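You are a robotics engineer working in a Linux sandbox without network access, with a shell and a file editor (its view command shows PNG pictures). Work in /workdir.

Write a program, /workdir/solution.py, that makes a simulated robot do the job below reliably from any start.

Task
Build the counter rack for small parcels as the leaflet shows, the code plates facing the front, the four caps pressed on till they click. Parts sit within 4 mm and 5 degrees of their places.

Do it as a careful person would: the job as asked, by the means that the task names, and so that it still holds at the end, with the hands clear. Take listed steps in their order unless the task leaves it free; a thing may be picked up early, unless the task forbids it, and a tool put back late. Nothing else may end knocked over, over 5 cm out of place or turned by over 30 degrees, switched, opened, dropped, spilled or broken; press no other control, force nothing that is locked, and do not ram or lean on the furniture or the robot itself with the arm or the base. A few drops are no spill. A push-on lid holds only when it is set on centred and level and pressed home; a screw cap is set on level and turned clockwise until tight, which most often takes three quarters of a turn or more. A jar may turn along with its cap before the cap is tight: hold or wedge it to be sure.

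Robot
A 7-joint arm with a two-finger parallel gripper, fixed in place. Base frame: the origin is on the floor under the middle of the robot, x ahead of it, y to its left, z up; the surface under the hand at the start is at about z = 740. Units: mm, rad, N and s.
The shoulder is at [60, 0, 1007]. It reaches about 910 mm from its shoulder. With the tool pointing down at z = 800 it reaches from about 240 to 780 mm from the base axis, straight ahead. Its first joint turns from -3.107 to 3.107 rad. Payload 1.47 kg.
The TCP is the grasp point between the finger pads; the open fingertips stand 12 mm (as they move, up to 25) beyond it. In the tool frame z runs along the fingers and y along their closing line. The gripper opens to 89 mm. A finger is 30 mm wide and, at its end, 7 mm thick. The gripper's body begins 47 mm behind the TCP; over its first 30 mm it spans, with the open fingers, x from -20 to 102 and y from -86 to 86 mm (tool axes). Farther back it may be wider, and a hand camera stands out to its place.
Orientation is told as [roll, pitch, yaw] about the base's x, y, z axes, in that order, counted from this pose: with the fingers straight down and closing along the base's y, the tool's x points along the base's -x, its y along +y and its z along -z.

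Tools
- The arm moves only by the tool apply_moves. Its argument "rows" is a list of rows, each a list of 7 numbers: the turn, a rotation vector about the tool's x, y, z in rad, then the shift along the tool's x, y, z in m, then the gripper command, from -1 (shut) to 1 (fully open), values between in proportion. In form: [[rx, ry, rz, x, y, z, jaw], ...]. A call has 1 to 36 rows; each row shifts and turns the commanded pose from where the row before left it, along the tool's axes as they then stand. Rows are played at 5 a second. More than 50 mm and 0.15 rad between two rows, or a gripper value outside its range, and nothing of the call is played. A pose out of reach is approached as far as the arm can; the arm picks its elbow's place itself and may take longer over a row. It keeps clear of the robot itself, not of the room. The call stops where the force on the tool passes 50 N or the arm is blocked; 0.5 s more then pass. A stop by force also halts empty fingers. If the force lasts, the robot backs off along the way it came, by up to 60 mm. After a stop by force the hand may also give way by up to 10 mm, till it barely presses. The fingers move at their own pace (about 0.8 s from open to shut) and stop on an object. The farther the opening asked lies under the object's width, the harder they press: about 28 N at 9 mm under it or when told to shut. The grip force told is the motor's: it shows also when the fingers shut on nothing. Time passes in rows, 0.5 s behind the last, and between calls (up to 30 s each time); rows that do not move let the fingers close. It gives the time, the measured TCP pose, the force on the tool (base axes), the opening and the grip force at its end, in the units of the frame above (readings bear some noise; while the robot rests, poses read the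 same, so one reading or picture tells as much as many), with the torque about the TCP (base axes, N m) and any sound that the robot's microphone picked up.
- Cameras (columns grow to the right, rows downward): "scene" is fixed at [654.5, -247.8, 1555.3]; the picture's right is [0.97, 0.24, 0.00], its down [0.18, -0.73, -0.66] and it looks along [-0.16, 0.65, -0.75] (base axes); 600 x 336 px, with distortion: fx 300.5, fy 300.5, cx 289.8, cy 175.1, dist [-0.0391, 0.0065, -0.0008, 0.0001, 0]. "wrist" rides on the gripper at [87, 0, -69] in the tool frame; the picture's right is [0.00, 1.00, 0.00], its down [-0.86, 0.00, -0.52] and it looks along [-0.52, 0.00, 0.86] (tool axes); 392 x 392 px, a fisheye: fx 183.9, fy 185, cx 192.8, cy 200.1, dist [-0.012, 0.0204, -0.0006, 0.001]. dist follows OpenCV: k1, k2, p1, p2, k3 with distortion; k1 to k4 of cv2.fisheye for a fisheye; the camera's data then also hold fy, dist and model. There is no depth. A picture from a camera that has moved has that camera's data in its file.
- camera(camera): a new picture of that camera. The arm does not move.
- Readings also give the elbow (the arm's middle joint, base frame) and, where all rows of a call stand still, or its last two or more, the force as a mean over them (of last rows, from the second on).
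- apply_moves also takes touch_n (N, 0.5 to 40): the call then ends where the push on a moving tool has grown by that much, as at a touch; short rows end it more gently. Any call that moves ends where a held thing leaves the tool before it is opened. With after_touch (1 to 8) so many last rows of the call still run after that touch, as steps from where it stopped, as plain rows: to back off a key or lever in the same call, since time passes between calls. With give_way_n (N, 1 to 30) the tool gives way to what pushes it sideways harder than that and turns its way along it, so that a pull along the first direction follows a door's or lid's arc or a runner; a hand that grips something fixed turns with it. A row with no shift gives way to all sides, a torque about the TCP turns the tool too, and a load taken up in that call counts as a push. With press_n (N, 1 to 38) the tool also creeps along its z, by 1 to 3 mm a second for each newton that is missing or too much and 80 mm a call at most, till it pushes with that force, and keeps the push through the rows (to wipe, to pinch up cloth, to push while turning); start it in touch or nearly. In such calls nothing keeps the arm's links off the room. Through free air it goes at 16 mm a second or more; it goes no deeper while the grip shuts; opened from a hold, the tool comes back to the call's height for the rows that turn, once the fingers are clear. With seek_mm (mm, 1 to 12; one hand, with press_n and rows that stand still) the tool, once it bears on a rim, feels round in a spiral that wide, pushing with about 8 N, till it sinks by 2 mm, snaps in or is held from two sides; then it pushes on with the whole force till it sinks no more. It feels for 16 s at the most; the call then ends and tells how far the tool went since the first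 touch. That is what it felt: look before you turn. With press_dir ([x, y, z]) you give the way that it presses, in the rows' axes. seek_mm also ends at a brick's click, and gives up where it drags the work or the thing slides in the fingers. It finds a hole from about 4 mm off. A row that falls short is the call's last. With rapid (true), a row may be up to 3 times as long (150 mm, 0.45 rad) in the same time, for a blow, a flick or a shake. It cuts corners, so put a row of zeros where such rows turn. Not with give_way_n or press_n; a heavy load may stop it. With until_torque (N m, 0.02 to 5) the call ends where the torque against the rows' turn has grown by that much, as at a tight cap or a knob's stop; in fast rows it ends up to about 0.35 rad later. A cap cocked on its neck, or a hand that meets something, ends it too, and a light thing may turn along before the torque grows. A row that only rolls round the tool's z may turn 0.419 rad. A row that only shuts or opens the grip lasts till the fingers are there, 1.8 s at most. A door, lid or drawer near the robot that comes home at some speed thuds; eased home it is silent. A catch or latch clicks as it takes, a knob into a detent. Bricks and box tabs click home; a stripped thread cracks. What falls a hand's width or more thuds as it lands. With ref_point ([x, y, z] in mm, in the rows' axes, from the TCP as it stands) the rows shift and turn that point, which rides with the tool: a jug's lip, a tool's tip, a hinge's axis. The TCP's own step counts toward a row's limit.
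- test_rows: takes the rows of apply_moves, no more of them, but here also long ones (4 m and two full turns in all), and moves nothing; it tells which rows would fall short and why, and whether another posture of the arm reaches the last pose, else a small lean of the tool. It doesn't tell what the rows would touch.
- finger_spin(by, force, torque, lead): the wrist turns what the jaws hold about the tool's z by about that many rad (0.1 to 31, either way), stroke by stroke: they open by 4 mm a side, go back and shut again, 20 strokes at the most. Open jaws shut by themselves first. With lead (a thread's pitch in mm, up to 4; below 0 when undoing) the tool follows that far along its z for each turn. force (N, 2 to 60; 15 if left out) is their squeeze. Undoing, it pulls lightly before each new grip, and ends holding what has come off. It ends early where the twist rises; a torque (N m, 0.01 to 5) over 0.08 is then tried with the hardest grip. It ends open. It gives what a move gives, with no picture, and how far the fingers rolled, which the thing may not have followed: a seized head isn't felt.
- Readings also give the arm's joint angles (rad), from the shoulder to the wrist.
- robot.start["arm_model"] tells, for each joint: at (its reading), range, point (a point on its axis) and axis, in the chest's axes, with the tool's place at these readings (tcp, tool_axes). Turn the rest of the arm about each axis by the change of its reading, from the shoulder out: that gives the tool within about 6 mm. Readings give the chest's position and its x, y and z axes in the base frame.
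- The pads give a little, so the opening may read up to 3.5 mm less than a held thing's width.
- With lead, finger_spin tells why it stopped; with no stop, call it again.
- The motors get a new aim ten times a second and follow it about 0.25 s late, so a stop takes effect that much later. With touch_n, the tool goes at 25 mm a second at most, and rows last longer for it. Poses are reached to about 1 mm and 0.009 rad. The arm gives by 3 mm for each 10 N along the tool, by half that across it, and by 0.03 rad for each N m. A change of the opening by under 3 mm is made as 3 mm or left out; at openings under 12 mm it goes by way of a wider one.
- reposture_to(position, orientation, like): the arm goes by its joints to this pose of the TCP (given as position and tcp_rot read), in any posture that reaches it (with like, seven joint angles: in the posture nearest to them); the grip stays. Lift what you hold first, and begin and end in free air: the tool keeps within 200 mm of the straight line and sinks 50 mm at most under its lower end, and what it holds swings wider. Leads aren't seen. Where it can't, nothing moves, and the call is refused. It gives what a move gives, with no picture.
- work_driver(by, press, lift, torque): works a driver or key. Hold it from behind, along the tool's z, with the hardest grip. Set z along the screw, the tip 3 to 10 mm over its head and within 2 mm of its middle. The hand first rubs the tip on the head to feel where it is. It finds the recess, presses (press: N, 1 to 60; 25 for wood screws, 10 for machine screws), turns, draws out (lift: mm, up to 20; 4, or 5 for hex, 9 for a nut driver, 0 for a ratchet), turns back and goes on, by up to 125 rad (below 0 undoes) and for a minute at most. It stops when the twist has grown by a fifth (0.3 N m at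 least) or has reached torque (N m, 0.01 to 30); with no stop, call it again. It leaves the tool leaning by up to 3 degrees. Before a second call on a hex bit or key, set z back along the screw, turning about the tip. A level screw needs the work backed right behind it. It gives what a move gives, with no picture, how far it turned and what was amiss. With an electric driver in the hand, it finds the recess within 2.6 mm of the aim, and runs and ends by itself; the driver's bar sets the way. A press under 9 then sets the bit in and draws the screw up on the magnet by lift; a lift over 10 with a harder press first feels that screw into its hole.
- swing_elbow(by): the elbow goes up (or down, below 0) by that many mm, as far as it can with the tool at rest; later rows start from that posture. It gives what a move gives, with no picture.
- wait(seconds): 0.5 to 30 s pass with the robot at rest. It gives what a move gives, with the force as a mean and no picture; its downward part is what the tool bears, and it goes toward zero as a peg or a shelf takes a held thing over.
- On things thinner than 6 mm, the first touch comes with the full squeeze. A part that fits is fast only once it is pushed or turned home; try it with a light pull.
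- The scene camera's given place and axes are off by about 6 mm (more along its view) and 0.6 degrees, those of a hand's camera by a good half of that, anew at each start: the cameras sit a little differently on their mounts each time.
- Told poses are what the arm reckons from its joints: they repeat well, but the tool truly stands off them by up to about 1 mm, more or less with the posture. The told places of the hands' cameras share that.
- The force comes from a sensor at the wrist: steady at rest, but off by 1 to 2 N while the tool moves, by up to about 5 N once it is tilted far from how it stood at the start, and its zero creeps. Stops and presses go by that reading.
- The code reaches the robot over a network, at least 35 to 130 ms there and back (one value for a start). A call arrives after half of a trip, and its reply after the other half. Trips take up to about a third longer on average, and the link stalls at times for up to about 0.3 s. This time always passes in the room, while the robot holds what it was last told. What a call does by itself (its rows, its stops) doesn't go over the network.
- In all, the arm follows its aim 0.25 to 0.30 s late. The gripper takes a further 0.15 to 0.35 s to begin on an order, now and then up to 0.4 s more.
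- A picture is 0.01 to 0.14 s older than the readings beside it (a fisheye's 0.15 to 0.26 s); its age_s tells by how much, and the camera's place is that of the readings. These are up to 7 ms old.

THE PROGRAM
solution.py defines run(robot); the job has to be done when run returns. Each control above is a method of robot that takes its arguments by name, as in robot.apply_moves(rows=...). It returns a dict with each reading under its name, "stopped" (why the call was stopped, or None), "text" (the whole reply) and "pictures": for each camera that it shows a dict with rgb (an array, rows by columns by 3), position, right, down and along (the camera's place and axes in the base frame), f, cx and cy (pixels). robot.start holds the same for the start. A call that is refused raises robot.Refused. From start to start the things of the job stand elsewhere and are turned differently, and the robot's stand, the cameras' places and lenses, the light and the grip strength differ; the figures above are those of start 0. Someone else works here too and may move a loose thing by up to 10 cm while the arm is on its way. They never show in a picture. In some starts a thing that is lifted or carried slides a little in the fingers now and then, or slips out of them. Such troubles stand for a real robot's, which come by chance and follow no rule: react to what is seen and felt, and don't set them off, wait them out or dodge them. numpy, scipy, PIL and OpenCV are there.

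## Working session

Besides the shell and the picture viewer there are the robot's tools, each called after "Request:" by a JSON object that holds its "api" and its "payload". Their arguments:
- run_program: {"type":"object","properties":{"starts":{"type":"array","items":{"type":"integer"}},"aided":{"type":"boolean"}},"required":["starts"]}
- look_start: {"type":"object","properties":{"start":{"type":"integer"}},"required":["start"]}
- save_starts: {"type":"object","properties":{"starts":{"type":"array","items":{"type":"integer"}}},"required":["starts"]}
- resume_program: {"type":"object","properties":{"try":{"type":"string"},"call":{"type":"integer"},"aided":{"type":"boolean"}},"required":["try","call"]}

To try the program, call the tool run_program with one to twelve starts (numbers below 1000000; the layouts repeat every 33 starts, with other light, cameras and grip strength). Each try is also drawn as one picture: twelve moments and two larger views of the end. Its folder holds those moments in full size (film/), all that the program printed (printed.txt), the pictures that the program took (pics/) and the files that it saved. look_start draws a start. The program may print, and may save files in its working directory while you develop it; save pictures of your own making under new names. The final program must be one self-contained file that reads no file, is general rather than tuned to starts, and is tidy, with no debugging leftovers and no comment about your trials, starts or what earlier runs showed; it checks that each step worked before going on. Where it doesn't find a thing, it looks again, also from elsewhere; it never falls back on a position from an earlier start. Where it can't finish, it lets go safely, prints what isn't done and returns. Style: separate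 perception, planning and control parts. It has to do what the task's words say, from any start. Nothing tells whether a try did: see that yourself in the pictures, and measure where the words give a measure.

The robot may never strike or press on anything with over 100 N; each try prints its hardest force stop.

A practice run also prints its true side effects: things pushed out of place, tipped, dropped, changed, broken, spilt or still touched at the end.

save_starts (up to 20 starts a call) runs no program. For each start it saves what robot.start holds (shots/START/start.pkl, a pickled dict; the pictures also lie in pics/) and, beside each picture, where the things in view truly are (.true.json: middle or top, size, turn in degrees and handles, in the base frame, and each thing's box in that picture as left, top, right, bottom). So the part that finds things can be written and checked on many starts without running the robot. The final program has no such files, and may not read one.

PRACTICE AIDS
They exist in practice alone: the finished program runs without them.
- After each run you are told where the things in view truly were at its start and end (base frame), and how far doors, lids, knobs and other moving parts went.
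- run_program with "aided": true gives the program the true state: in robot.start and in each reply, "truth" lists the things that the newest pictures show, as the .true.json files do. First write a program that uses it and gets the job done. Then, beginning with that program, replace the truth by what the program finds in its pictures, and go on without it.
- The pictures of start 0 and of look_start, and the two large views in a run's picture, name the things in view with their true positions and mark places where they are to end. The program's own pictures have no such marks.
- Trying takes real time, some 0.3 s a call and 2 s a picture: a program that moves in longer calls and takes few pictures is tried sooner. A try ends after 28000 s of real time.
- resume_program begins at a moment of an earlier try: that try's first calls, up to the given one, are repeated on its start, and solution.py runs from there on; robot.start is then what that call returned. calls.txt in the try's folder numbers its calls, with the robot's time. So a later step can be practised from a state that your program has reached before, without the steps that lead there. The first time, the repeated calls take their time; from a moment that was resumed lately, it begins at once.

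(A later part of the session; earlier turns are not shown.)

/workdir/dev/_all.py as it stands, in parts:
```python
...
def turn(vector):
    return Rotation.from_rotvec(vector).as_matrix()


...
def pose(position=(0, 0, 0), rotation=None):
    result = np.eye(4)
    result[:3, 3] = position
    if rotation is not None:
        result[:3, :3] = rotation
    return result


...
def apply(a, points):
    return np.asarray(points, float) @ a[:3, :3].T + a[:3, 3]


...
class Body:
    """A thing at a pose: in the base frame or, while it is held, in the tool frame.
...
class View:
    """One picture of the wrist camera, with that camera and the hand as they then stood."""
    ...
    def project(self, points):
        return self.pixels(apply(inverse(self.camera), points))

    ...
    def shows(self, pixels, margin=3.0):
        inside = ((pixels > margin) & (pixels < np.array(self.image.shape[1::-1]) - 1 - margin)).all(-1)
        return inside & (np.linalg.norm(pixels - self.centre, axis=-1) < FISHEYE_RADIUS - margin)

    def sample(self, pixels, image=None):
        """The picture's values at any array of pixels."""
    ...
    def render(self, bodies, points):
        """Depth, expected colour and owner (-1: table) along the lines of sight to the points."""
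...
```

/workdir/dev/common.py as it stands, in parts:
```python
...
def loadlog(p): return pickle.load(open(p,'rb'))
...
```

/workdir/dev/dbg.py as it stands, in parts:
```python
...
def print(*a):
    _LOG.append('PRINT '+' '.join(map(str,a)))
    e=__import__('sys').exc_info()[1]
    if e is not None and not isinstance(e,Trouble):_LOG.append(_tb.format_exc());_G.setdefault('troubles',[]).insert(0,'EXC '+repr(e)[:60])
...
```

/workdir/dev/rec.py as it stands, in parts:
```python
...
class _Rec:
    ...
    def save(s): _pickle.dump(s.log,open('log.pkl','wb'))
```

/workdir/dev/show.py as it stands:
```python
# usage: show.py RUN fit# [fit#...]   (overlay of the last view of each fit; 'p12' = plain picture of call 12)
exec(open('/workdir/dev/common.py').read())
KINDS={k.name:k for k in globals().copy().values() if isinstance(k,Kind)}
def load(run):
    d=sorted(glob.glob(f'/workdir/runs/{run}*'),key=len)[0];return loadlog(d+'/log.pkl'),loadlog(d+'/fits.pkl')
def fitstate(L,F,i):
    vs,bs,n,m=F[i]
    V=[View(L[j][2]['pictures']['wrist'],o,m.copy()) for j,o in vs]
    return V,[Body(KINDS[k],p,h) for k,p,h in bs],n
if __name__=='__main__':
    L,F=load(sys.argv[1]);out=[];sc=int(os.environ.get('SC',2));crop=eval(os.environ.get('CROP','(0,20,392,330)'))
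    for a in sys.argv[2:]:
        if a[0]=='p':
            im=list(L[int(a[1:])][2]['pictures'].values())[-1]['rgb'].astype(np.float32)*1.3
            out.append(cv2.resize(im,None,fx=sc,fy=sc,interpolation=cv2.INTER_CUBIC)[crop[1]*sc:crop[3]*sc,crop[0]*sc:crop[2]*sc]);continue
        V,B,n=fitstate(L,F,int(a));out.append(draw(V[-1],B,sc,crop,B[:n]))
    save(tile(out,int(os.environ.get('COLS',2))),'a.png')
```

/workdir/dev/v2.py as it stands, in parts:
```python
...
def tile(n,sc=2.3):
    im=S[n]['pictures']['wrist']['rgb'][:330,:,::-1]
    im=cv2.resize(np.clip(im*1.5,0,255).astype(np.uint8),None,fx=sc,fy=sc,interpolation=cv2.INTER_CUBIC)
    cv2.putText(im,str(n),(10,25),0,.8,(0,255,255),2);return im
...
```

```bash
cd /workdir; cp -r src dev/src_050; cat src/10_geometry*; cat src/20_parts* | sed -n 1,240p
```

```text
"""Builds the counter rack: finds each part in the pictures, picks it up and fits it in its place.

Lengths are in mm, angles in rad, forces in N; a pose is a 4 x 4 matrix.
"""
import collections
import contextlib
import copy
import functools
import itertools

import cv2
import numpy as np
from scipy.spatial.transform import Rotation

# ======================================================================================
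# Geometry
# ======================================================================================

TABLE_Z = 740.0
X, Y, Z = np.eye(3)
SIDES = (X, Y, -X, -Y)
QUARTER = np.pi / 2
FINGERS_DOWN = np.diag([-1.0, 1.0, -1.0])


def turn(vector):
    return Rotation.from_rotvec(vector).as_matrix()


def turn_vector(rotation):
    return Rotation.from_matrix(rotation).as_rotvec()


def pose(position=(0, 0, 0), rotation=None):
    result = np.eye(4)
    result[:3, 3] = position
    if rotation is not None:
        result[:3, :3] = rotation
    return result


def flat_pose(x, y, z, yaw=0.0):
    return pose((x, y, z), turn(Z * yaw))


def inverse(a):
    return np.linalg.inv(a)


def apply(a, points):
    return np.asarray(points, float) @ a[:3, :3].T + a[:3, 3]


def shifted(a, shift):
    """The pose moved by a shift in the axes of its parent frame."""
    return pose(a[:3, 3] + shift, a[:3, :3])


def nudged(a, twist):
    """The pose moved by (shift, turn) in its own axes."""
    return a @ pose(twist[:3], turn(twist[3:]))


def twist_between(a, b):
    step = inverse(a) @ b
    return np.r_[step[:3, 3], turn_vector(step[:3, :3])]


def gap(a, b):
    """Distance and angle between two poses."""
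    twist = twist_between(a, b)
    return np.linalg.norm(twist[:3]), np.linalg.norm(twist[3:])


def between(a, b, share):
    return nudged(a, twist_between(a, b) * share)


def yaw_of(a):
    return np.arctan2(a[1, 0], a[0, 0])


def lean_of(a):
    return np.arccos(np.clip(a[2, 2], -1, 1))


def unit(vectors):
    return vectors / (np.linalg.norm(vectors, axis=-1, keepdims=True) + 1e-12)


class Shape:
    """A solid made of six-sided blocks, with its edges cut into short pieces.

    `holes` are the middles and outward normals of dark round holes in its upright faces.
    """

    FACES = np.array([(0, 1, 2), (4, 6, 5), (0, 4, 1), (2, 3, 6), (0, 2, 4), (1, 5, 3)])
    EDGES = [(a, a | bit) for a in range(8) for bit in (1, 2, 4) if not a & bit]

    HOLE_RADIUS = 2.25

    def __init__(self, blocks, piece=6.0, holes=()):
        self.blocks, self.holes = blocks, np.reshape([middle for middle, _ in holes], (-1, 3))
        self.corners = np.array([corners for corners, _ in blocks], float)
        self.colours = np.array([colour for _, colour in blocks], float)
        a, b, c = (self.corners[:, self.FACES[:, i]] for i in range(3))
        self.normals = unit(np.cross(b - a, c - a))
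        self.offsets = (self.normals * a).sum(-1)
        self.low = self.corners.min((0, 1))
        self.high = self.corners.max((0, 1))
        self.middle, self.size = (self.low + self.high) / 2, np.linalg.norm(self.high - self.low)
        middles, spans = [], []
        for corners in self.corners:
            for i, j in self.EDGES:
                span = corners[j] - corners[i]
                count = int(np.ceil(np.linalg.norm(span) / piece - 1e-6))
                middles += [corners[i] + span * (k + 0.5) / count for k in range(count)]
                spans += [span / max(count, 1)] * count
        for middle, normal in holes:
            for outward in (Z, -Z, np.cross(Z, normal), np.cross(normal, Z)):
                middles.append(middle + outward * self.HOLE_RADIUS)
                spans.append(np.cross(outward, normal) * 3)
        _, first = np.unique(np.round(middles, 2) + 0.0, axis=0, return_index=True)
        first = first[np.linalg.norm(np.array(spans)[first], axis=1) > 2.9]
        self.edge_points, self.edge_spans = np.array(middles)[first], np.array(spans)[first]

    def cast(self, origin, directions):
        """Depth, block and face of the first hit of each ray; the depth of a miss is infinite."""
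        count = len(directions)
        depth, block, face = np.full(count, np.inf), np.zeros(count, int), np.zeros(count, int)
        with np.errstate(divide="ignore", invalid="ignore"):
            a, b = (self.low - origin) / directions, (self.high - origin) / directions
            rays = np.flatnonzero(np.maximum(a, b).min(1) >= np.minimum(a, b).max(1).clip(0))
            if len(rays) == 0:
                return depth, block, face
            slope = np.einsum("bfk,rk->fbr", self.normals, directions[rays], optimize=True)
            reach = (self.offsets - self.normals @ origin).T[..., None] / slope
        entries = np.where(slope < 0, reach, -np.inf)
        entry, leave = entries.max(0), np.where(slope >= 0, reach, np.inf).min(0)
        entry[~((entry <= leave) & (entry > 0))] = np.inf
        first, index = entry.argmin(0), np.arange(len(rays))
        depth[rays], block[rays] = entry[first, index], first
        face[rays] = entries[:, first, index].argmax(0)
        return depth, block, face

    def contains(self, points):
        return (self.normals @ points.T < self.offsets[..., None]).all(1).any(0)

    def in_hole(self, points, margin=0.0):
        return (np.linalg.norm(points[:, None] - self.holes, axis=-1) < self.HOLE_RADIUS + margin).any(1)

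    def skin(self):
        """Points all over the blocks' faces."""
        points = []
        for corners in self.corners:
            sides = corners[[4, 2, 1]] - corners[0]
            shares = [np.linspace(0, 1, int(length / 7) + 2) for length in np.linalg.norm(sides, axis=1)]
            grid = np.stack(np.meshgrid(*shares), -1).reshape(-1, 3)
            points.append(corners[0] + grid[((grid == 0) | (grid == 1)).any(1)] @ sides)
        return np.concatenate(points)

    def core(self):
        """Points spread evenly through the solid, counted from its middle."""
        random, sides = np.random.default_rng(0), self.corners[:, [4, 2, 1]] - self.corners[:, :1]
        volumes = np.abs(np.linalg.det(sides))
        blocks = np.searchsorted(volumes.cumsum() / volumes.sum(), np.linspace(0.005, 0.995, 100))
        return self.corners[blocks, 0] + (random.random((100, 1, 3)) @ sides[blocks])[:, 0] - self.middle


def block(xs, ys, zs, colour, foot_inset=(0, 0), top_inset=(0, 0)):
    """A box over three ranges (a single number spans both ways), its foot or top drawn in along x and y."""
    xs, ys, zs = ((-r, r) if np.isscalar(r) else sorted(r) for r in (xs, ys, zs))
    insets = (foot_inset, top_inset)
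    corners = [(xs[i] + (1 - 2 * i) * insets[k][0], ys[j] + (1 - 2 * j) * insets[k][1], zs[k])
               for i, j, k in itertools.product((0, 1), repeat=3)]
    return [(corners, colour)]


def bevelled(x, y, height, colour, inset):
    """An upright box whose foot and top are both drawn in."""
    rise = max(inset)
    return (block(x, y, (0, rise), colour, foot_inset=inset) + block(x, y, (rise, height - rise), colour)
            + block(x, y, (height - rise, height), colour, top_inset=inset))


def tube(x, y, inner, wall, zs, colour):
    """Four upright walls round an opening with the given half sizes."""
    (a, b), walls = inner, []
    for side in (-1, 1):
        walls += block((x - a - wall, x + a + wall), (y + side * b, y + side * (b + wall)), zs, colour)
        walls += block((x + side * a, x + side * (a + wall)), (y - b, y + b), zs, colour)
    return walls



# ======================================================================================
# The kit and the hand. Each part has its origin in the middle of its foot, x along the rack,
# y towards the rack's back and z up, as it sits in the finished rack.
# ======================================================================================

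TABLE = (92, 106, 86)
LILAC = (118, 116, 128)
RED = (137, 52, 43)
WHITE = (160, 160, 160)
STEEL = (165, 163, 160)
BLUE = (38, 56, 86)
YELLOW = (145, 112, 28)
GREEN = (66, 115, 80)
PURPLE = (78, 52, 95)
BROWN = (95, 79, 70)
CREAM = (185, 182, 164)
DARK = (54, 55, 55)

POST_X, POST_Y = 125.2, 62.2
CORNERS = list(itertools.product((-1, 1), repeat=2))
DECK, SOCKET_TOP, SLOT_TOP = 16.0, 44.0, 26.5
LOWER_SLOTS, UPPER_SLOTS = (-56.25, 0.0, 56.25), (-38.0, 38.0)
BASE_POCKET_Y, BEAM_POCKET_Y = -74.2, -12.2
POST_LENGTH, COLLAR_TOP = 175.0, 84.0
BEAM_HEIGHT, LEDGE_TOP, POCKET_FLOOR, POCKET_TOP = 26.0, 16.0, 3.0, 13.2
PANEL_DECK, PANEL_HEIGHT = 8.2, 19.0
CAP_HEIGHT, CAP_DEPTH = 14.5, 10.0
TRAY_DECK, TRAY_TOP, STAND_DECK, STAND_TOP = 5.0, 14.5, 5.0, 27.5
TRAY_SLOTS = (-80.0, -40.0, 0.0, 40.0, 80.0)
TRAY_POCKETS = ((-52.0, -115.3), (52.0, -115.3))
STAND_SOCKETS = [(26.0 * i, 28.0 * j) for i, j in CORNERS]
MAX_OPENING = 89.0
TOUCH = 0.01


def base_blocks():
    blocks = block(142, 82, (0, DECK - 0.4), LILAC)
    for i, j in CORNERS:
        blocks += tube(i * POST_X, j * POST_Y, (10.2, 10.2), 2.5, (DECK - 0.4, SOCKET_TOP), LILAC)
    for x in LOWER_SLOTS:
        blocks += tube(x, 0, (3.2, 52.2), 2.4, (DECK - 0.4, SLOT_TOP), LILAC)
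    return blocks + tube(0, BASE_POCKET_Y, (33.6, 3.4), 2.0, (DECK - 0.4, 25.8), LILAC)


def sleeve_blocks(height, colour):
    return [b for x in (-POST_X, POST_X) for b in tube(x, 0, (8.9, 8.9), 3.0, (0, height), colour)]


def beam_blocks(colour):
    """A bar with a sleeve at each end and a ledge for the shelf on its +y side."""
    return (sleeve_blocks(BEAM_HEIGHT, colour) + block(113.3, 5.9, (0.2, BEAM_HEIGHT - 0.2), colour)
            + block(113.3, (5.9, 13), (12.5, LEDGE_TOP - 0.2), colour))


def front_beam_blocks():
    return beam_blocks(RED) + tube(0, BEAM_POCKET_Y, (33.7, 2.95), 2.0, (0.4, POCKET_TOP), LILAC)


def panel_blocks():
    ribs = [b for x in UPPER_SLOTS for b in tube(x, 0, (3.1, 52), 2.6, (PANEL_DECK, PANEL_HEIGHT), LILAC)]
    return block(112.2, 55.3, (0, 3), LILAC, foot_inset=(3, 3)) + block(112.2, 55.3, (3, PANEL_DECK), LILAC) + ribs


def post_blocks():
    return bevelled(8, 8, POST_LENGTH, STEEL, (3, 3)) + block(11, 11, (COLLAR_TOP - 2, COLLAR_TOP), STEEL)


def wire_back_blocks():
    blocks = sleeve_blocks(33.5, BLUE) + block(30, 4, (32, 52), BLUE)
    blocks += block(113.3, 1.7, (3, 6.5), BLUE) + block(110, 0.9, (26.5, 28.3), BLUE)
    for side in (-1, 1):
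        blocks += block((30 * side, 112 * side), 1.7, (48.5, 52), BLUE)
        blocks += block((108.5 * side, 112 * side), 1.7, (6.5, 48.5), BLUE)
    for x in range(-100, 101, 20):
        blocks += block((x - 0.9, x + 0.9), 0.9, (6.5, 48.5), BLUE)
    return blocks


def plate_blocks(colour):
    """A code plate, with its label on the -y face."""
    return bevelled(32, 1.95, 36, colour, (1.8, 0)) + block(26.5, (-2.0, -1.95), (14, 32), WHITE)


def divider_blocks():
    return (block(1.5, 50, (0, 1.5), YELLOW, foot_inset=(0, 1.5)) + block(1.5, 50, (1.5, 42), YELLOW)
            + block(1.5, 50, (42, 46), YELLOW, top_inset=(0, 4)))


def cap_blocks():
    return (tube(0, 0, (8.3, 8.3), 3.2, (0, CAP_DEPTH), DARK) + block(11.5, 11.5, (CAP_DEPTH, 13.3), DARK)
            + block(11.5, 11.5, (13.3, CAP_HEIGHT), DARK, top_inset=(1.2, 1.2)))


def tray_blocks():
    blocks = block(97.6, (-139.5, 60), (0, TRAY_DECK), BROWN)
    for x in TRAY_SLOTS:
        blocks += tube(x, 0, (3.6, 53.5), 2.2, (TRAY_DECK, TRAY_TOP), BROWN)
    for x, y in TRAY_POCKETS:
        blocks += tube(x, y, (35, 4.2), 2.2, (TRAY_DECK, TRAY_TOP), BROWN)
    return blocks


def stand_blocks():
    blocks = block(46, 48, (0, STAND_DECK), BROWN)
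    for x, y in STAND_SOCKETS:
        blocks += tube(x, y, (10.7, 10.7), 3.3, (STAND_DECK, STAND_TOP), BROWN)
    return blocks


def placed_blocks(blocks, places):
    return [(apply(at, corners), colour) for at in places for corners, colour in blocks]


def leaflet_blocks():
    strips = [b for z in range(0, 297, 27) for b in block(210, 1.5, (z, z + 27), CREAM)]
    return placed_blocks(strips, [pose(rotation=turn(X * -0.47))])


class Grip:
    """A place for the fingers: a point on the part's surface, with z out of it and y along the closing line."""

    def __init__(self, point, across, width, depths, out=Z, on_edges=False):
        self.at = pose(point, np.c_[np.cross(across, out), across, out])
        self.width, self.depths, self.on_edges = width, depths, on_edges


def card_handles(along, length, height, thickness):
    """Grips for a flat part that has tumbled: by its faces from any edge, and by its edges from either face."""
    normal, grips = np.cross(Z, along), []
    for side in (-1, 1):
        face = normal * side * thickness / 2
        grips += [Grip(along * station + Z * height * (side > 0), normal, thickness, (20, 9), Z * side)
                  for station in np.linspace(-1, 1, 3) * (length / 2 - 18)]
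        grips += [Grip(face + along * station + Z * height / 2, Z, height, (thickness - 1.2,), normal * side, True)
                  for station in np.linspace(-1, 1, 7) * (length / 2 - 8)]
        for level in (12, height / 2, height - 12):
            grips.append(Grip(along * side * length / 2 + Z * level, normal, thickness, (20, 9), along * side))
            if length < MAX_OPENING - 15:
                grips.append(Grip(face + Z * level, along, length, (thickness - 1.2,), normal * side, True))
    return grips


def sleeve_handles(levels, depth):
    """Grips on a sleeve's shoulder, closing along the part, by which it can be rolled over."""
    return [Grip((x, side * 11.9, level), X, 23.8, (depth,), Y * side)
            for x in (-POST_X, POST_X) for side in (-1, 1) for level in levels]


class Kind:
    """A kind of thing: its shape, the turns that leave it the same, and how it can be gripped and laid down.

    `grips` suit it as it comes and `handles` serve where they do not; `lies` are turns in which it stays on a table;
    `flips` are the turns after which it takes up much the same room: none, foot up, end for end, and both.
    """

    def __init__(self, name, blocks, turns=1, grips=(), handles=(), lies=(0 * X,), stencil=None, piece=6.0, holes=()):
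        self.name, self.shape, self.grips, self.handles = name, Shape(blocks, piece, holes), list(grips), list(handles)
        self.symmetries = [flat_pose(0, 0, 0, 2 * np.pi * k / turns) for k in range(turns)]
        self.lies = [turn(vector) for vector in lies]
        centre = pose(Z * self.shape.middle)
        self.flips = [centre @ pose(rotation=turn(axis * np.pi)) @ inverse(centre)
                      for axis in (0 * X, X, Z, Y)[:4 if turns == 1 else 2]]
        self.stencil = stencil or [b for b in blocks if b[1] == blocks[0][1]]

    def lying(self, rotation):
        """The pose in which it rests on the table, so turned, with its middle over the origin."""
        lowest = ((self.shape.corners - self.shape.middle) @ rotation[2]).min()
        return pose(Z * (TABLE_Z - lowest), rotation) @ pose(-self.shape.middle)


def beam_kind(name, blocks):
    handles = [Grip((x, side * 5.9, BEAM_HEIGHT / 2), Z, BEAM_HEIGHT, (13,), Y * side)
               for x in (0, -50, 50, -90, 90) for side in (-1, 1)]
    handles += [Grip((x, 0, 0), Y, 11.8, (11,), -Z) for x in (-55, 55, -90, 90)]
    handles += [Grip((x, 0, BEAM_HEIGHT), Y, 11.8, (8.5,)) for x in (-55, 55, -90, 90)]
    return Kind(name, blocks, 1, [Grip((x, 0, BEAM_HEIGHT), Y, 11.8, (8.5,)) for x in (0, -25, 25)],
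                handles + sleeve_handles((3, BEAM_HEIGHT - 3), 5.2), np.outer(range(4), X * QUARTER))


def plate_kind(name, colour):
    return Kind(name, plate_blocks(colour), 1, [Grip((0, 0, 36), Y, 3.9, (22, 16, 9))], card_handles(X, 64, 36, 3.9),
                (X * QUARTER, -X * QUARTER))


BASE = Kind("base", base_blocks(), 1, [Grip((x, 0, SLOT_TOP), X, 11.2, (9,)) for x in LOWER_SLOTS])
FRONT_BEAM, REAR_BEAM = beam_kind("front beam", front_beam_blocks()), beam_kind("rear beam", beam_blocks(WHITE))
GREEN_PLATE, PURPLE_PLATE = plate_kind("green code plate", GREEN), plate_kind("purple code plate", PURPLE)
PANEL = Kind("shelf panel", panel_blocks(), 2, [Grip((x, 0, PANEL_HEIGHT), X, 11.4, (9,)) for x in UPPER_SLOTS])
POST = Kind("post", post_blocks(), 4, [Grip(Z * POST_LENGTH, across, 16, (48, 34)) for across in (X, Y)],
            [Grip(side * 8 + Z * z, np.cross(Z, side), 16, (14,), side) for side in SIDES for z in (20, 45, 125, 155)]
            + [Grip(0 * Z, across, 16, (34,), -Z) for across in (X, Y)], [X * QUARTER],
            holes=[(side * 8 + Z * z, side) for side in SIDES for z in range(26, 159, 12)])
WIRE_BACK = Kind("wire back", wire_back_blocks(), 2, [Grip((x, 0, 52), Y, 8, (19,)) for x in (0, -15, 15)],
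                 [Grip((x, 0, 33.5), Y, 23.8, (22,)) for x in (-POST_X, POST_X)] + sleeve_handles((25,), 9)
                 + [Grip((x, side * 4, 27.5), Z, 49, (11,), Y * side) for x in (0, -60, 60) for side in (-1, 1)],
                 (0 * X, X * QUARTER))
DIVIDER = Kind("divider", divider_blocks(), 2,
               [Grip((0, y, 46), X, 3.1, (31, 22)) for y in (0, -20, 20)], card_handles(Y, 100, 46, 3.1), [Y * QUARTER])
CAP = Kind("cap", cap_blocks(), 4, [Grip(Z * CAP_HEIGHT, across, 23, (11.5,)) for across in (X, Y)],
           [Grip(side * 11.5 + Z * CAP_HEIGHT / 2, across, width, (15,), side)
            for side in SIDES for across, width in ((np.cross(Z, side), 23), (Z, CAP_HEIGHT))]
           + [Grip(side * offset + Z * CAP_HEIGHT * (end > 0), np.cross(Z, side), 23, (12.5,), Z * end)
              for side in SIDES for offset, end in ((0, -1), (11.5, -1), (11.5, 1))], np.outer(range(3), X * QUARTER),
           piece=4.0)
CAP_TOP = [Grip(Z * CAP_HEIGHT, across, 0, (TOUCH,)) for across in (X, Y)]

TRAY = Kind("tray", tray_blocks(), stencil=block(97, (-139, -60), (0, 8), BROWN) + block(85, 52, (5, 50), YELLOW))
STAND = Kind("stand", stand_blocks(), 2, stencil=block(46, 48, (0, STAND_TOP), BROWN))
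TRESTLE = Kind("trestle", block((-75.5, -64.5), 45, (0, 14.8), BROWN) + block((64.5, 75.5), 45, (0, 14.8), BROWN)
               + block(64.5, 8, (0, 4), BROWN), 2)
LEAFLET = Kind("leaflet", leaflet_blocks(), piece=12.0,
               stencil=block(208, (0, 30), (0, 1), CREAM) + block(240, (-30, 0), (0, 1), TABLE)
               + block((215, 240), 30, (0, 1), TABLE) + block((-240, -215), 30, (0, 1), TABLE))
HOLDERS = (BASE, LEAFLET, TRAY, STAND)
KIT = {PANEL: 1, FRONT_BEAM: 1, REAR_BEAM: 1, WIRE_BACK: 1, POST: 4, DIVIDER: 5, GREEN_PLATE: 1, PURPLE_PLATE: 1, CAP: 4}
CONTENTS = {TRAY: [(DIVIDER, flat_pose(x, 0, TRAY_DECK)) for x in TRAY_SLOTS],
            STAND: [(POST, flat_pose(x, y, STAND_DECK)) for x, y in STAND_SOCKETS]}


def fingertip_reach(opening):
    """How far the fingertips stand beyond the TCP."""
    return np.interp(opening, (0, 30, 44, 67, MAX_OPENING), (25, 25, 24, 19.8, 12.5))


@functools.cache
def hand_shape(opening):
    """Fingers, links, body, camera and wrist in the tool frame."""
    tip, inner = fingertip_reach(opening), opening / 2
    blocks = (block(21, 52, (-77, -47), WHITE) + block(38, 54, (-150, -77), WHITE)
              + block(50, 50, (-290, -150), WHITE) + block((-58, -38), 30, (-135, -77), DARK)
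              + block((72, 104), 22, (-105, -49), DARK) + block((38, 72), 10, (-135, -85), DARK))
    for side in (-1, 1):
        for near, far, thickness in ((0, 20, 7), (20, 36, 10), (36, 43, 13), (43, 56, 19)):
            blocks += block(15, (side * inner, side * (inner + thickness)), (tip - far, tip - near), DARK)
        blocks += block(18, (side * inner, side * (inner + 34)), (-47, min(tip - 56, -44)), DARK)
        blocks += block(18, (side * 52, side * max(inner + 42, 66)), (-100, -47), DARK)
    return Shape(blocks, piece=8.0)
```

```bash
cd /workdir; cat src/55_steps* src/70_arm*; sed -n 110,330p src/60_planner*
```

```text
# ======================================================================================
# Planning: the leaflet's steps
# ======================================================================================


class Place:
    """Where a part can sit: a seat in a holder's frame, or on the bare table if there is no holder.

    `entry` is how far above its seat the part first meets what guides it; `supports` are places whose parts carry it.
    """

    def __init__(self, kind, holder, seat, entry=0.0, supports=()):
        self.kind, self.holder, self.seat, self.entry, self.supports = kind, holder, seat, entry, supports
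        self.part, self.symmetry = None, np.eye(4)

    @property
    def target(self):
        """The seat in the base frame, carried along with its supports as they truly stand."""
        seat = self.holder.pose @ self.seat if self.holder else self.seat
        if not self.supports:
            return seat
        ought, stand = [], []
        for support in self.supports:
            low, high = support.kind.shape.low, support.kind.shape.high
            anchors = [(x, y, high[2]) for x in (low[0], high[0]) for y in (low[1], high[1])]
            ought += list(apply(self.holder.pose @ support.seat, anchors))
            stand += list(apply(support.part.pose @ inverse(support.symmetry), anchors))
        ought, stand = np.array(ought), np.array(stand)
        a, b = ((points - points.mean(0)) @ [1, 1j, 0] for points in (ought, stand))
        return flat_pose(*stand.mean(0), np.angle(np.vdot(a, b))) @ shifted(seat, -ought.mean(0))

    def nearest_symmetry(self, part):
        return min(self.kind.symmetries, key=lambda symmetry: gap(self.target @ symmetry, part.pose)[1])

    def holds(self, part):
        """Whether the part sits here; a cap stands proud till it is pressed, and is too small to show its lean well."""
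        limits = (7, 0.35) if self.kind is CAP else (4.5, 0.07)
        return bool(np.less(gap(self.target @ self.nearest_symmetry(part), part.pose), limits).all())


def leaflet_steps(base):
    """The places of the rack's parts in the order of the leaflet."""
    def step(kind, position, entry, supports=(), yaw=0.0):
        return Place(kind, base, flat_pose(*position, yaw), entry, supports)

    beam_z = DECK + COLLAR_TOP
    shelf_z, top_z = beam_z + LEDGE_TOP, DECK + POST_LENGTH
    lower = [step(GREEN_PLATE, (0, BASE_POCKET_Y, DECK), 10)]
    lower += [step(DIVIDER, (x, 0, DECK), SLOT_TOP - DECK) for x in LOWER_SLOTS]
    posts = {(i, j): step(POST, (i * POST_X, j * POST_Y, DECK), SOCKET_TOP - DECK) for i, j in CORNERS}
    front_posts, rear_posts = ([posts[i, j] for i in (-1, 1)] for j in (-1, 1))
    front = step(FRONT_BEAM, (0, -POST_Y, beam_z), top_z - beam_z, front_posts)
    rear = step(REAR_BEAM, (0, POST_Y, beam_z), top_z - beam_z, rear_posts, np.pi)
    panel = step(PANEL, (0, 0, shelf_z), BEAM_HEIGHT - LEDGE_TOP, [front, rear])
    upper = [step(PURPLE_PLATE, (0, BEAM_POCKET_Y - POST_Y, beam_z + POCKET_FLOOR), POCKET_TOP - POCKET_FLOOR, [front])]
    upper += [step(DIVIDER, (x, 0, shelf_z + PANEL_DECK), PANEL_HEIGHT - PANEL_DECK, [panel]) for x in UPPER_SLOTS]
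    back = step(WIRE_BACK, (0, POST_Y, beam_z + BEAM_HEIGHT), top_z - beam_z - BEAM_HEIGHT, rear_posts)
    caps = [step(CAP, (i * POST_X, j * POST_Y, top_z - CAP_DEPTH), CAP_DEPTH, [posts[i, j]]) for i, j in CORNERS]
    return [*lower, *posts.values(), rear, front, panel, *upper, back, *caps]

# ======================================================================================
# Control: the arm and the hand
# ======================================================================================

OUT_OF_REACH = "out of reach"


class Arm:
    """Moves the tool through poses and takes pictures, all in the frame of the wrist camera."""

    def __init__(self, robot):
        self.robot = robot
        self.reading = robot.start
        self.mount = np.zeros(6)
        self.offsets = []
        self.jaw = self.opening
        self.view_of(robot.start["pictures"]["wrist"])
        self.aim = self.tool

    @property
    def offset(self):
        """From the arm's own reckoning to the one that goes with its pictures."""
        return np.median(self.offsets[-9:], axis=0)

    @property
    def tool(self):
        rotation = Rotation.from_euler("xyz", self.reading["tcp_rot"]).as_matrix() @ FINGERS_DOWN
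        return pose(self.reading["position"] + self.offset, rotation)

    @property
    def opening(self):
        return self.reading["grip_width"]

    @property
    def elbow_aside(self):
        return abs(self.reading["joint angles"][2]) > 1.0

    @property
    def turned_over(self):
        """Whether the shoulder or the wrist is in its mirror posture, which is near their ends and reckons worse."""
        return abs(self.reading["joint angles"][2]) > 1.4 or abs(self.reading["joint angles"][4]) > 2.3

    @property
    def heard(self):
        return str(self.reading.get("heard", ""))

    @property
    def force(self):
        return np.array(self.reading.get("mean force", self.reading["force"]))

    def view_of(self, picture):
        view = View(picture, self.opening, self.mount)
        self.offsets.append(view.tool[:3, 3] - self.reading["position"])
        return view

    def look(self):
        before = self.offset
        view = self.view_of(self.robot.camera(camera="wrist")["pictures"]["wrist"])
        self.aim = shifted(self.aim, self.offset - before)
        return view

    def note(self, reply):
        self.reading = reply
        return reply["stopped"]

    def raise_elbow(self):
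        self.note(self.robot.swing_elbow(by=200))
        self.aim = self.tool

    def take_posture(self, tool, joints):
        """Goes by the joints to a tool pose, in the posture that is nearest to these angles; returns whether it could."""
        angles = Rotation.from_matrix(tool[:3, :3] @ FINGERS_DOWN).as_euler("xyz")
        try:
            self.note(self.robot.reposture_to(position=(tool[:3, 3] - self.offset).tolist(), orientation=angles.tolist(),
                                              like=joints.tolist()))
        except self.robot.Refused:
            return False
        self.aim = self.tool
        return True

    def follow(self, tools, step=45.0, rest=1, **options):
        """Goes through the poses, at most `step` mm a row; returns why it stopped, or None."""
        path = [self.aim]
        for tool in tools:
            start = path[-1]
            distance, angle = gap(start, tool)
            count = int(np.ceil(max(distance / step, angle / 0.14, 1e-6)))
            path += [between(start, tool, (k + 1) / count) for k in range(count)]
        path += [path[-1]] * rest
        for first in range(0, len(path) - 1, 36):
            leg = path[first:first + 37]
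            twists = [twist_between(a, b) for a, b in zip(leg, leg[1:])]
            jaw = float(np.clip(2 * self.jaw / MAX_OPENING - 1, -1, 1))
            rows = [[*twist[3:].tolist(), *(twist[:3] / 1000).tolist(), jaw] for twist in twists]
            stopped = self.note(self.robot.apply_moves(rows=rows, **options))
            if stopped or OUT_OF_REACH in self.reading["text"]:
                self.aim = self.tool
                return stopped or OUT_OF_REACH
            self.aim = between(leg[-1], self.tool, 0.4 if np.linalg.norm(self.force) < 2 else 0)
        return None

    def ease(self):
        """Takes the push off what the tool rests on."""
        height = (self.tool - self.aim)[2, 3]
        if height > 1.5:
            self.follow([shifted(self.aim, Z * height)], step=5)

    def set_jaw(self, opening):
        self.jaw = opening
        self.follow([], rest=5)

        self.reach_tested, self.openings = set(), {}

    def chain(self):
        """The cost and the (stop, grasp, next stop) of each move of the cheapest chain, as far as is known."""
        left, choices = np.where(self.goals, 0.0, np.inf), []
        for _ in range(self.MOST_MOVES):
            onward = self.costs[1:] + left[1:, None]
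            total = self.costs + self.own + onward.min(0)
            choices.append((total.argmin(1), 1 + onward.argmin(0)))
            left = np.where(self.goals, 0.0, total.min(1))
        stop, moves = 0, []
        for grasps, stops in reversed(choices):
            if np.isfinite(left[0]) and not self.goals[stop]:
                moves.append((stop, grasps[stop], stops[grasps[stop]]))
                stop = moves[-1][2]
        return left[0], moves

    def test_reach(self, stop):
        at, usable = self.poses[stop], np.flatnonzero(np.isfinite(self.costs[stop]))
        lifted = shifted(at, Z * self.planner.rise(self.part.shape, at, self.wide))
        self.costs[stop, usable] += self.planner.strain([[at @ g.tool, lifted @ g.tool, g.withdrawn(at, Planner.HOVER)]
                                                         for g in (self.grasps[i] for i in usable)]).max(1)
        self.reach_tested.add(stop)

    def test_room(self, stop, index):
        grasp = self.grasps[index]
        opening, toll = grasp.widest_opening(self.poses[stop], self.tight), 0
        if not opening and stop == 0 and self.part.carrier is None:
            opening, toll = grasp.widest_opening(self.poses[stop], self.bare), 8
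        tool = self.poses[stop] @ grasp.tool
        if grasp.grip.on_edges and self.bare.clearance(tool, hand_shape(round(grasp.grip.width)).skin) < 3:
            toll += 30 * abs(tool[2, 1])
        self.costs[stop, index] += toll + (22 + grasp.grip.width - opening) ** 2 / 200 if opening else np.inf
        self.openings[stop, index] = opening

    def solve(self):
        """The chain's cost and its first grasp, with the place that it leads to; no grasp if there is no chain."""
        while True:
            cost, moves = self.chain()
            uses = [(stop, index) for first, index, second in moves for stop in (first, second)]
            unreached = [stop for stop, _ in uses if stop not in self.reach_tested]
            untested = [use for use in uses if use not in self.openings]
            if unreached:
                self.test_reach(unreached[0])
            elif untested:
                self.test_room(*untested[0])
            elif not moves:
                return np.inf, None
            else:
                grasp = copy.copy(self.grasps[moves[0][1]])
                grasp.opening, grasp.release = (self.openings[use] for use in uses[:2])
                grasp.place, grasp.symmetry = self.stops[moves[0][2]]
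                return cost, grasp


class Planner:
    """Chooses grasps and routes that are within reach and keep clear of the scene."""

    HOVER = 45.0

    def __init__(self, kinematics):
        self.kinematics, self.failures = kinematics, []

    def strain(self, tools):
        """A cost for each pose that grows towards the arm's limits, and is infinite beyond them."""
        tools = np.asarray(tools)
        joints, _, spare = self.kinematics.solve(tools.reshape(-1, 4, 4))
        roll = np.abs(joints[:, 6])
        cost = (30 - spare).clip(0) / 20 + 0.1 * roll + 3 * (roll - 2.2).clip(0) + 6 * (0.4 - joints[:, 5]).clip(0, 0.7)
        return np.where((spare > 4) & (roll < 2.75), cost, np.inf).reshape(tools.shape[:-2])

    @staticmethod
    def rise(shape, at, relief):
        """How far over that pose a shape is clear of everything."""
        return max(14.0, 6 - relief.clearance(at, shape.skin))

    def grasp(self, part, grips, goal, bodies, rests=()):
        """The cost and the first grasp of the cheapest way to the goal."""
        return Transfer(self, part, grips, goal, rests, bodies).solve()

    @staticmethod
    def fingertips_at(point, across, angles):
        """A cost and a tool pose for each way to have the shut fingertips at a point."""
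        return [(abs(tilt), Grasp(Grip(point, turn(Z * angle) @ across, 0, ()), TOUCH, 0, tilt).tool)
                for angle in angles for tilt in np.radians((0, 20, -20, 40, -40, 55, -55))]

    def draws(self, part, shift):
        """Costs and tool poses with the fingertips on a part's top."""
        skin, along = apply(part.pose, part.shape.skin), unit(part.length * [1, 1, 0] + 1e-6)
        for station in np.array([0, 0.2, 0.38, -0.2, -0.38]) * np.sign(along @ shift + 1e-6):
            point = part.middle + part.length * station
            apart = np.linalg.norm((skin - point)[:, :2], axis=1)
            point[2] = skin[apart < apart.min() + 8, 2].max()
            for cost, tool in self.fingertips_at(point, along, np.arange(8) * np.pi / 4):
                yield cost + 2 * abs(station - 0.1) + 1, tool, True

    def pushes(self, part, shift):
        """Costs and tool poses with the fingertips just behind a part, and lower than its top."""
        skin, way, own = apply(part.pose, part.shape.skin), unit(shift), Relief([part], 2)
        aside = (skin - part.middle) @ np.cross(Z, way)
        for share, depth in itertools.product((0, 0.5, -0.5), (9, 5)):
            strip = skin[np.abs(aside - share * aside.max()) < 5]
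            rear = strip[strip @ way < (strip @ way).min(initial=np.inf) + 4]
            if len(rear) and rear[:, 2].max() - depth > TABLE_Z + 2:
                point = np.r_[rear[:, :2].mean(0), rear[:, 2].max() - depth]
                for cost, tool in self.fingertips_at(point, way, np.arange(4) * QUARTER):
                    behind = (shifted(tool, -way * distance) for distance in range(4, 40, 4))
                    tool = next((at for at in behind if own.clearance([at, at @ pose(-Z * 15)], hand_shape(0).skin) > 0), None)
                    if tool is not None:
                        yield cost + abs(share) + 2 / depth, tool, False

    def fingertip(self, part, shift, relief, may_push):
        """A tool pose from which the shut fingertips have room to shift a part, and whether they are on its top; or None."""
        options = [*self.draws(part, shift), *(self.pushes(part, shift) if may_push else ())]
        ways = [[shifted(tool, step) for step in np.linspace(0, shift, 8)] + [tool @ pose(-Z * self.HOVER)]
                for _, tool, _ in options]
        costs = [option[0] for option in options] + self.strain([way[:1] + way[-2:] for way in ways]).max(1)
        return next((options[i][1:] for i in costs.argsort()
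                     if np.isfinite(costs[i]) and relief.clearance(ways[i], hand_shape(0).skin) > 0.2), None)

    def redirect(self, grasp, rests, bodies):
        """Makes a grasp lead to the handiest of the places; returns whether it can reach any."""
        relief, stops = Relief(bodies, 2), [(place, symmetry) for place in rests for symmetry in place.kind.symmetries]
        for place, symmetry in sorted(stops, key=lambda stop: round((stop[0].target @ stop[1] @ grasp.tool)[2, 2], 1)):
            at = place.target @ symmetry
            opening = grasp.widest_opening(at, relief)
            if opening and np.isfinite(self.strain([at @ grasp.tool, grasp.withdrawn(at, self.HOVER)])).all():
                grasp.place, grasp.symmetry, grasp.release = place, symmetry, opening
                return True
        return False

    def state(self, tool):
        """Bearing, radius and height about the shoulder; the hand's yaw from that bearing, its pitch and roll."""
        bearing = self.kinematics.bearing(tool)
        yaw, pitch, roll = Rotation.from_matrix(tool[:3, :3] @ FINGERS_DOWN).as_euler("ZYX")
        radius = np.linalg.norm((tool[:3, 3] - self.kinematics.shoulder)[:2])
        return np.array([bearing, radius, tool[2, 3], (yaw - bearing) % (2 * np.pi), pitch, roll])

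    def tools(self, states):
        bearing, radius, height, yaw, pitch, roll = np.atleast_2d(states).T
        tools = np.tile(np.eye(4), (len(bearing), 1, 1))
        tools[:, :3, :3] = Rotation.from_euler("ZYX", np.c_[yaw + bearing, pitch, roll]).as_matrix() @ FINGERS_DOWN
        tools[:, :3, 3] = np.c_[radius * np.cos(bearing), radius * np.sin(bearing), height]
        tools[:, :2, 3] += self.kinematics.shoulder[:2]
        return tools

    @staticmethod
    def length(a, b):
        """The way between two states in mm, a turn counting as the way made in the same time."""
        step = b - a
        shift = np.linalg.norm([step[0] * max(a[1], b[1]), step[1], step[2]])
        return max(shift, 300 * np.linalg.norm([step[0] + step[3], step[4], step[5]]))

    def leg(self, a, b, step):
        return self.tools(np.linspace(a, b, int(self.length(a, b) / step) + 2))

    def passable(self, a, b, relief, points, room, start):
        """Whether a leg is clear, and in reach once away from the start; a plumb leg is as clear as its lower end."""
        plumb = np.allclose(np.delete(a, 2), np.delete(b, 2))
        if not plumb and relief.clearance(self.leg(a, b, 16), points) < room:
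            return False
        tools = self.leg(a, b, 60)
        joints, links, spare = self.kinematics.solve(tools)
        forearm = np.linspace(links[:, 3], links[:, 4], 6).reshape(-1, 3)
        allowed = (spare > 2) & (np.abs(joints[:, 6]) < 2.95) | (np.abs(tools - start).max((1, 2)) < 1)
        return allowed.all() and relief.clearance(np.eye(4), forearm) > 60

    def climb(self, tool, relief, points):
        """Tool poses that lead out of a tight spot: up as far as the arm reaches, and inward to reach higher."""
        state, tools = self.state(tool), [tool]
        while state[2] < 1090 and state[1] > 300:
            up, inward = state + [0, 0, 12, 0, 0, 0], state - [0, 8, 0, 0, 0, 0]
            state = up if self.kinematics.solve(self.tools(up))[2][0] > 3 else inward
            if state is inward and relief.clearance(self.tools(inward), points) < 2:
                break
            tools.append(self.tools(state)[0])
        return tools

    def route(self, start, goal, bodies, points, inland=None):
        """Legs of tool poses from start to goal for a hand made of these points, or None.

        With `inland`, which tells how far points are from the table's edge, the route keeps away from that edge.
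        """
        legs = self.short_route(start, goal, bodies, points, inland)
        if legs is not None or self.kinematics.solve([goal])[2][0] < 2:
            return legs
        up, down = (self.climb(end, Relief(bodies, 4), points) for end in (start, goal))
        legs = self.short_route(up[-1], down[-1], bodies, points, inland)
        return None if legs is None else [up, *legs, down[::-1]]

    def short_route(self, start, goal, bodies, points, inland):
        """Up from the start, across, and down to the goal, with as wide a margin as can be; or None."""
        ends = self.state(start), self.state(goal)
        vias = [[np.r_[end[0], end[1] - inward, height, end[3:]] for inward in (0, 50, 110, 180, 260)
                 for height in [end[2], end[2] + 15] + [h for h in range(860, 1160, 35) if h > end[2] + 20]
                 if inward == 0 or end[1] - inward > 300] for end in ends]
        costs = [np.array([self.length(end, via) for via in own]) + (3 * (220 - inland(self.tools(own)[:, :3, 3])).clip(0)
                 if inland else 0) for end, own in zip(ends, vias)]
        options = [(costs[0][i] + self.length(vias[0][i], vias[1][j]) + costs[1][j] + toll, margin, i, j)
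                   for margin, toll in ((24, 0), (12, 350), (4, 1200)) for i, j in np.ndindex(len(vias[0]), len(vias[1]))]

        @functools.cache
        def relief(margin):
            return Relief(bodies, margin, TABLE_Z + 2.2 * margin)

        @functools.cache
        def usable(margin, side, index):
            via = vias[side][index]
            return (relief(margin).clearance(self.tools(via), points) >= 0.6 * margin
                    and self.passable(ends[side], via, relief(margin), points, 0.6 * margin, start))

        for _, margin, i, j in sorted(options):
            if (usable(margin, 0, i) and usable(margin, 1, j)
                    and self.passable(vias[0][i], vias[1][j], relief(margin), points, 0.6 * margin, start)):
                corners = [ends[0], vias[0][i], vias[1][j], ends[1]]
                return [list(self.leg(a, b, 16 + margin)[1:]) for a, b in itertools.pairwise(corners)
                        if self.length(a, b) > 0.1]
        return None
```

```bash
cd /workdir; cat > dev/t_leaf.py <<'E'
exec(open('/workdir/dev/show.py').read().split("if __name__")[0])
out=[]
for d in sorted(glob.glob('/workdir/runs/04[28]_start*'))[::3]:
    L,F=load(os.path.basename(d));S=loadlog(d+'/states.pkl');S=S[min(S)]
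    leaf=[Body(KINDS[k],p) for k,p,_ in S['bodies'] if k=='leaflet'][0]
    u,v=np.meshgrid(np.linspace(-210,210,560),np.linspace(297,0,396))
    P=apply(leaf.pose@pose(rotation=turn(X*-0.47)),np.stack([u,0*u-1.5,v],-1))
    best=None
    for l in L:
        if l[0]=='camera':
            V=View(l[2]['pictures']['wrist'],89,S['mount'].copy());px=V.project(P[::40,::40].reshape(-1,3))
            ok=V.shows(px)&(V.render([V.hand],P[::40,::40].reshape(-1,3))[2]<0)
            a=cv2.contourArea(cv2.convexHull(px[ok].astype(np.float32)))*ok.mean()**3 if ok.sum()>3 else 0
            if best is None or a>best[0]:best=(a,V)
    V=best[1];out.append(V.sample(V.project(P))*1.2)
save(tile(out,3),'a.png')
E
python dev/t_leaf.py
```

```text
(no output)
```

View /workdir/dev/a.png

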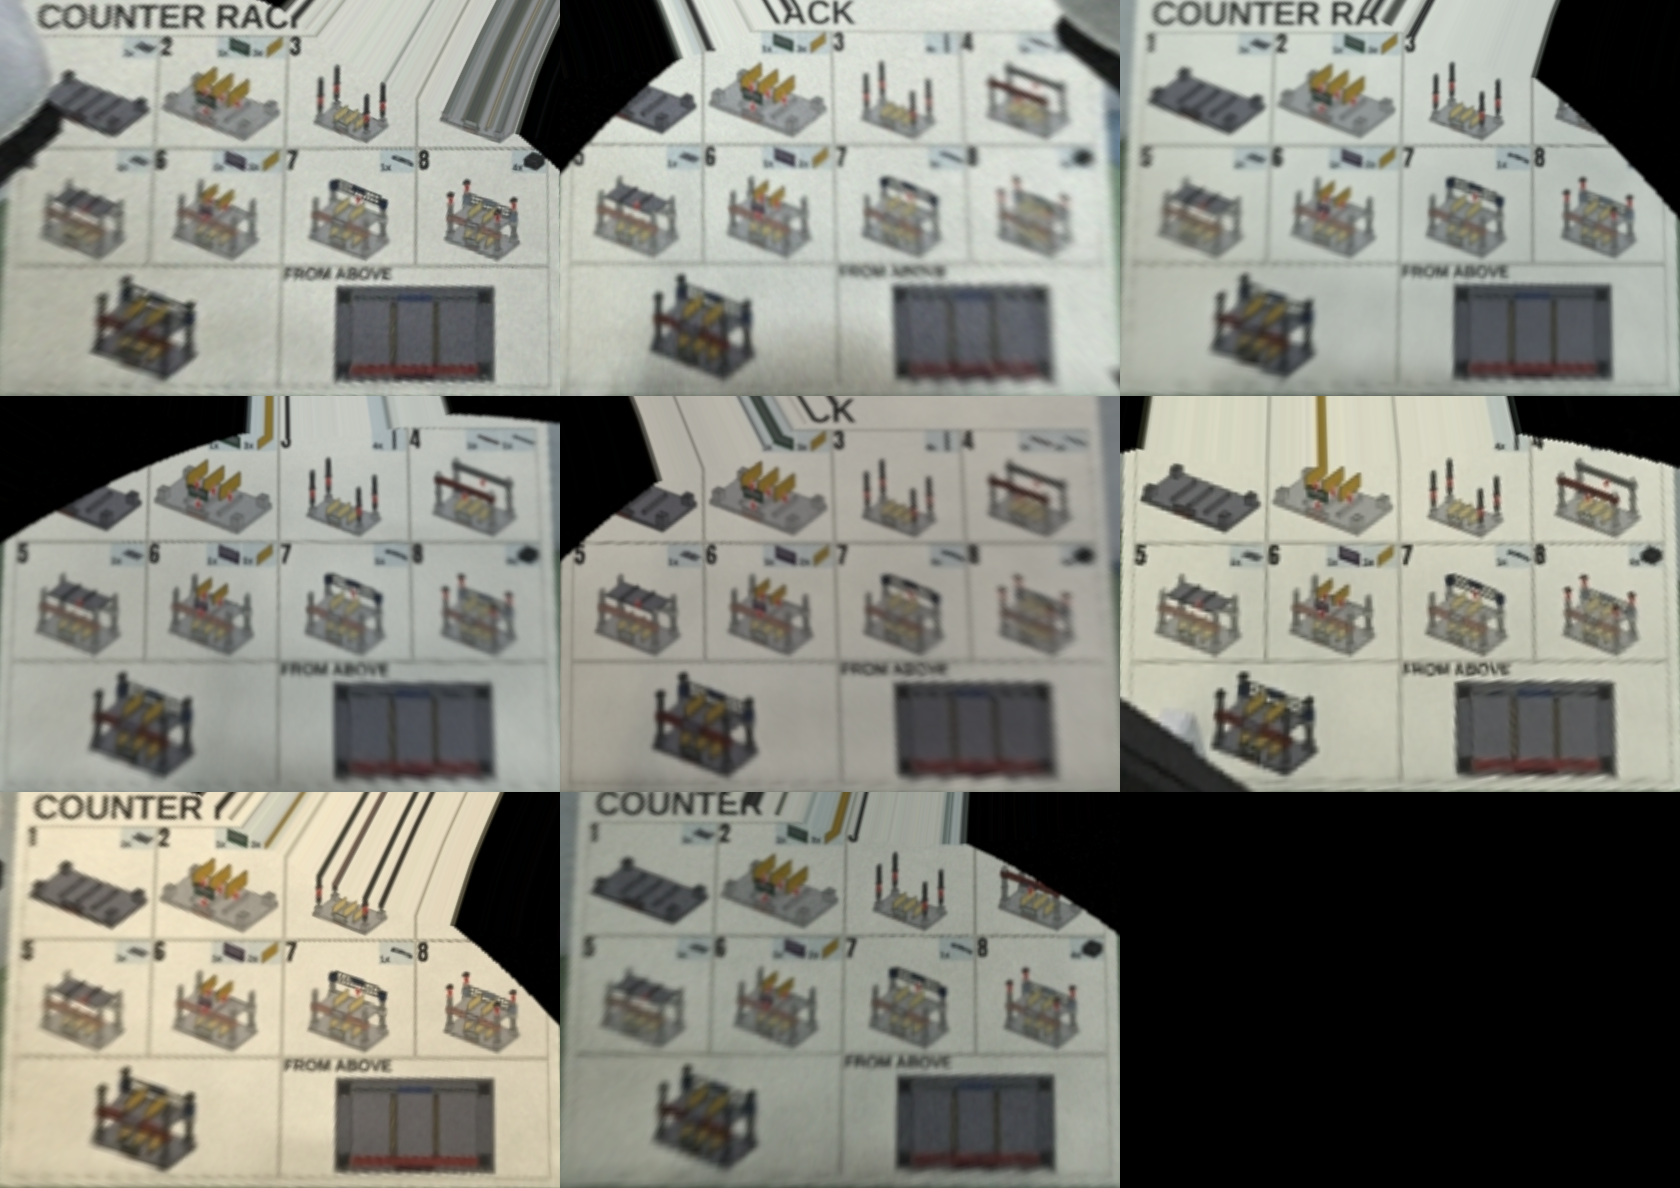

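```bash
cd /workdir; python - <<'E'
import pickle,glob,re
for d in sorted(glob.glob('runs/0[45][08]_start*')):
    if d[5:8] not in('048','050'):continue
    L=pickle.load(open(d+'/log.pkl','rb'))
    s=[(i,l[1].get('touch_n'),round(l[2]['position'][2])) for i,l in enumerate(L) if 'snap' in str(l[2].get('heard','')) or 'snap' in l[2].get('text','')]
    print(d[5:],len(s),s)
E
head -5 runs/050_start48/calls.txt; tail -22 runs/050_start48/calls.txt | cut -c1-200
```

```text
048_start212 4 [(295, 21, 960), (318, 21, 962), (342, 21, 960), (367, 21, 962)]
048_start213 4 [(296, 21, 961), (321, 21, 961), (345, 21, 961), (370, 21, 961)]
048_start214 4 [(404, 21, 961), (429, 21, 961), (453, 21, 961), (475, None, 950)]
048_start215 4 [(303, 21, 961), (328, 21, 961), (352, 21, 961), (377, 21, 961)]
048_start216 4 [(296, 21, 961), (321, 21, 961), (344, 21, 961), (368, 21, 960)]
048_start217 4 [(444, 21, 960), (467, 21, 960), (491, 21, 960), (515, 21, 961)]
048_start218 4 [(300, 21, 966), (324, 21, 963), (348, 21, 962), (372, 21, 961)]
048_start219 4 [(391, 21, 960), (414, 21, 961), (437, 21, 960), (462, 21, 960)]
048_start220 4 [(308, 21, 960), (333, 21, 962), (358, 21, 960), (383, 21, 960)]
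048_start221 4 [(420, 21, 960), (445, 21, 960), (468, 21, 960), (493, 21, 963)]
048_start222 4 [(303, 21, 963), (326, 21, 961), (348, None, 950), (373, 21, 961)]
050_start221 4 [(369, 21, 960), (394, 21, 960), (417, 21, 960), (440, 21, 963)]
050_start27 4 [(303, 21, 961), (328, 21, 960), (351, 21, 961), (374, 21, 963)]
050_start48 4 [(303, 12, 949), (330, 21, 961), (353, 21, 961), (376, 21, 961)]
050_start9 4 [(845, 21, 960), (868, 21, 960), (892, 21, 960), (917, 21, 962)]
1 1.0 s apply_moves
2 2.6 s swing_elbow
3 5.6 s apply_moves
4 5.7 s camera
5 8.1 s apply_moves
363 699.7 s apply_moves
364 701.2 s apply_moves
365 701.3 s camera
366 706.0 s apply_moves
367 706.0 s camera
368 709.2 s apply_moves
369 710.9 s apply_moves
370 710.9 s camera
371 715.5 s apply_moves
372 717.2 s apply_moves
373 719.5 s apply_moves
374 720.9 s apply_moves
375 722.2 s apply_moves
376 726.9 s apply_moves
377 728.1 s apply_moves
378 731.9 s apply_moves
379 733.1 s apply_moves
380 734.5 s apply_moves
381 734.6 s camera
382 736.8 s apply_moves
383 737.9 s apply_moves
384 740.5 s apply_moves
```

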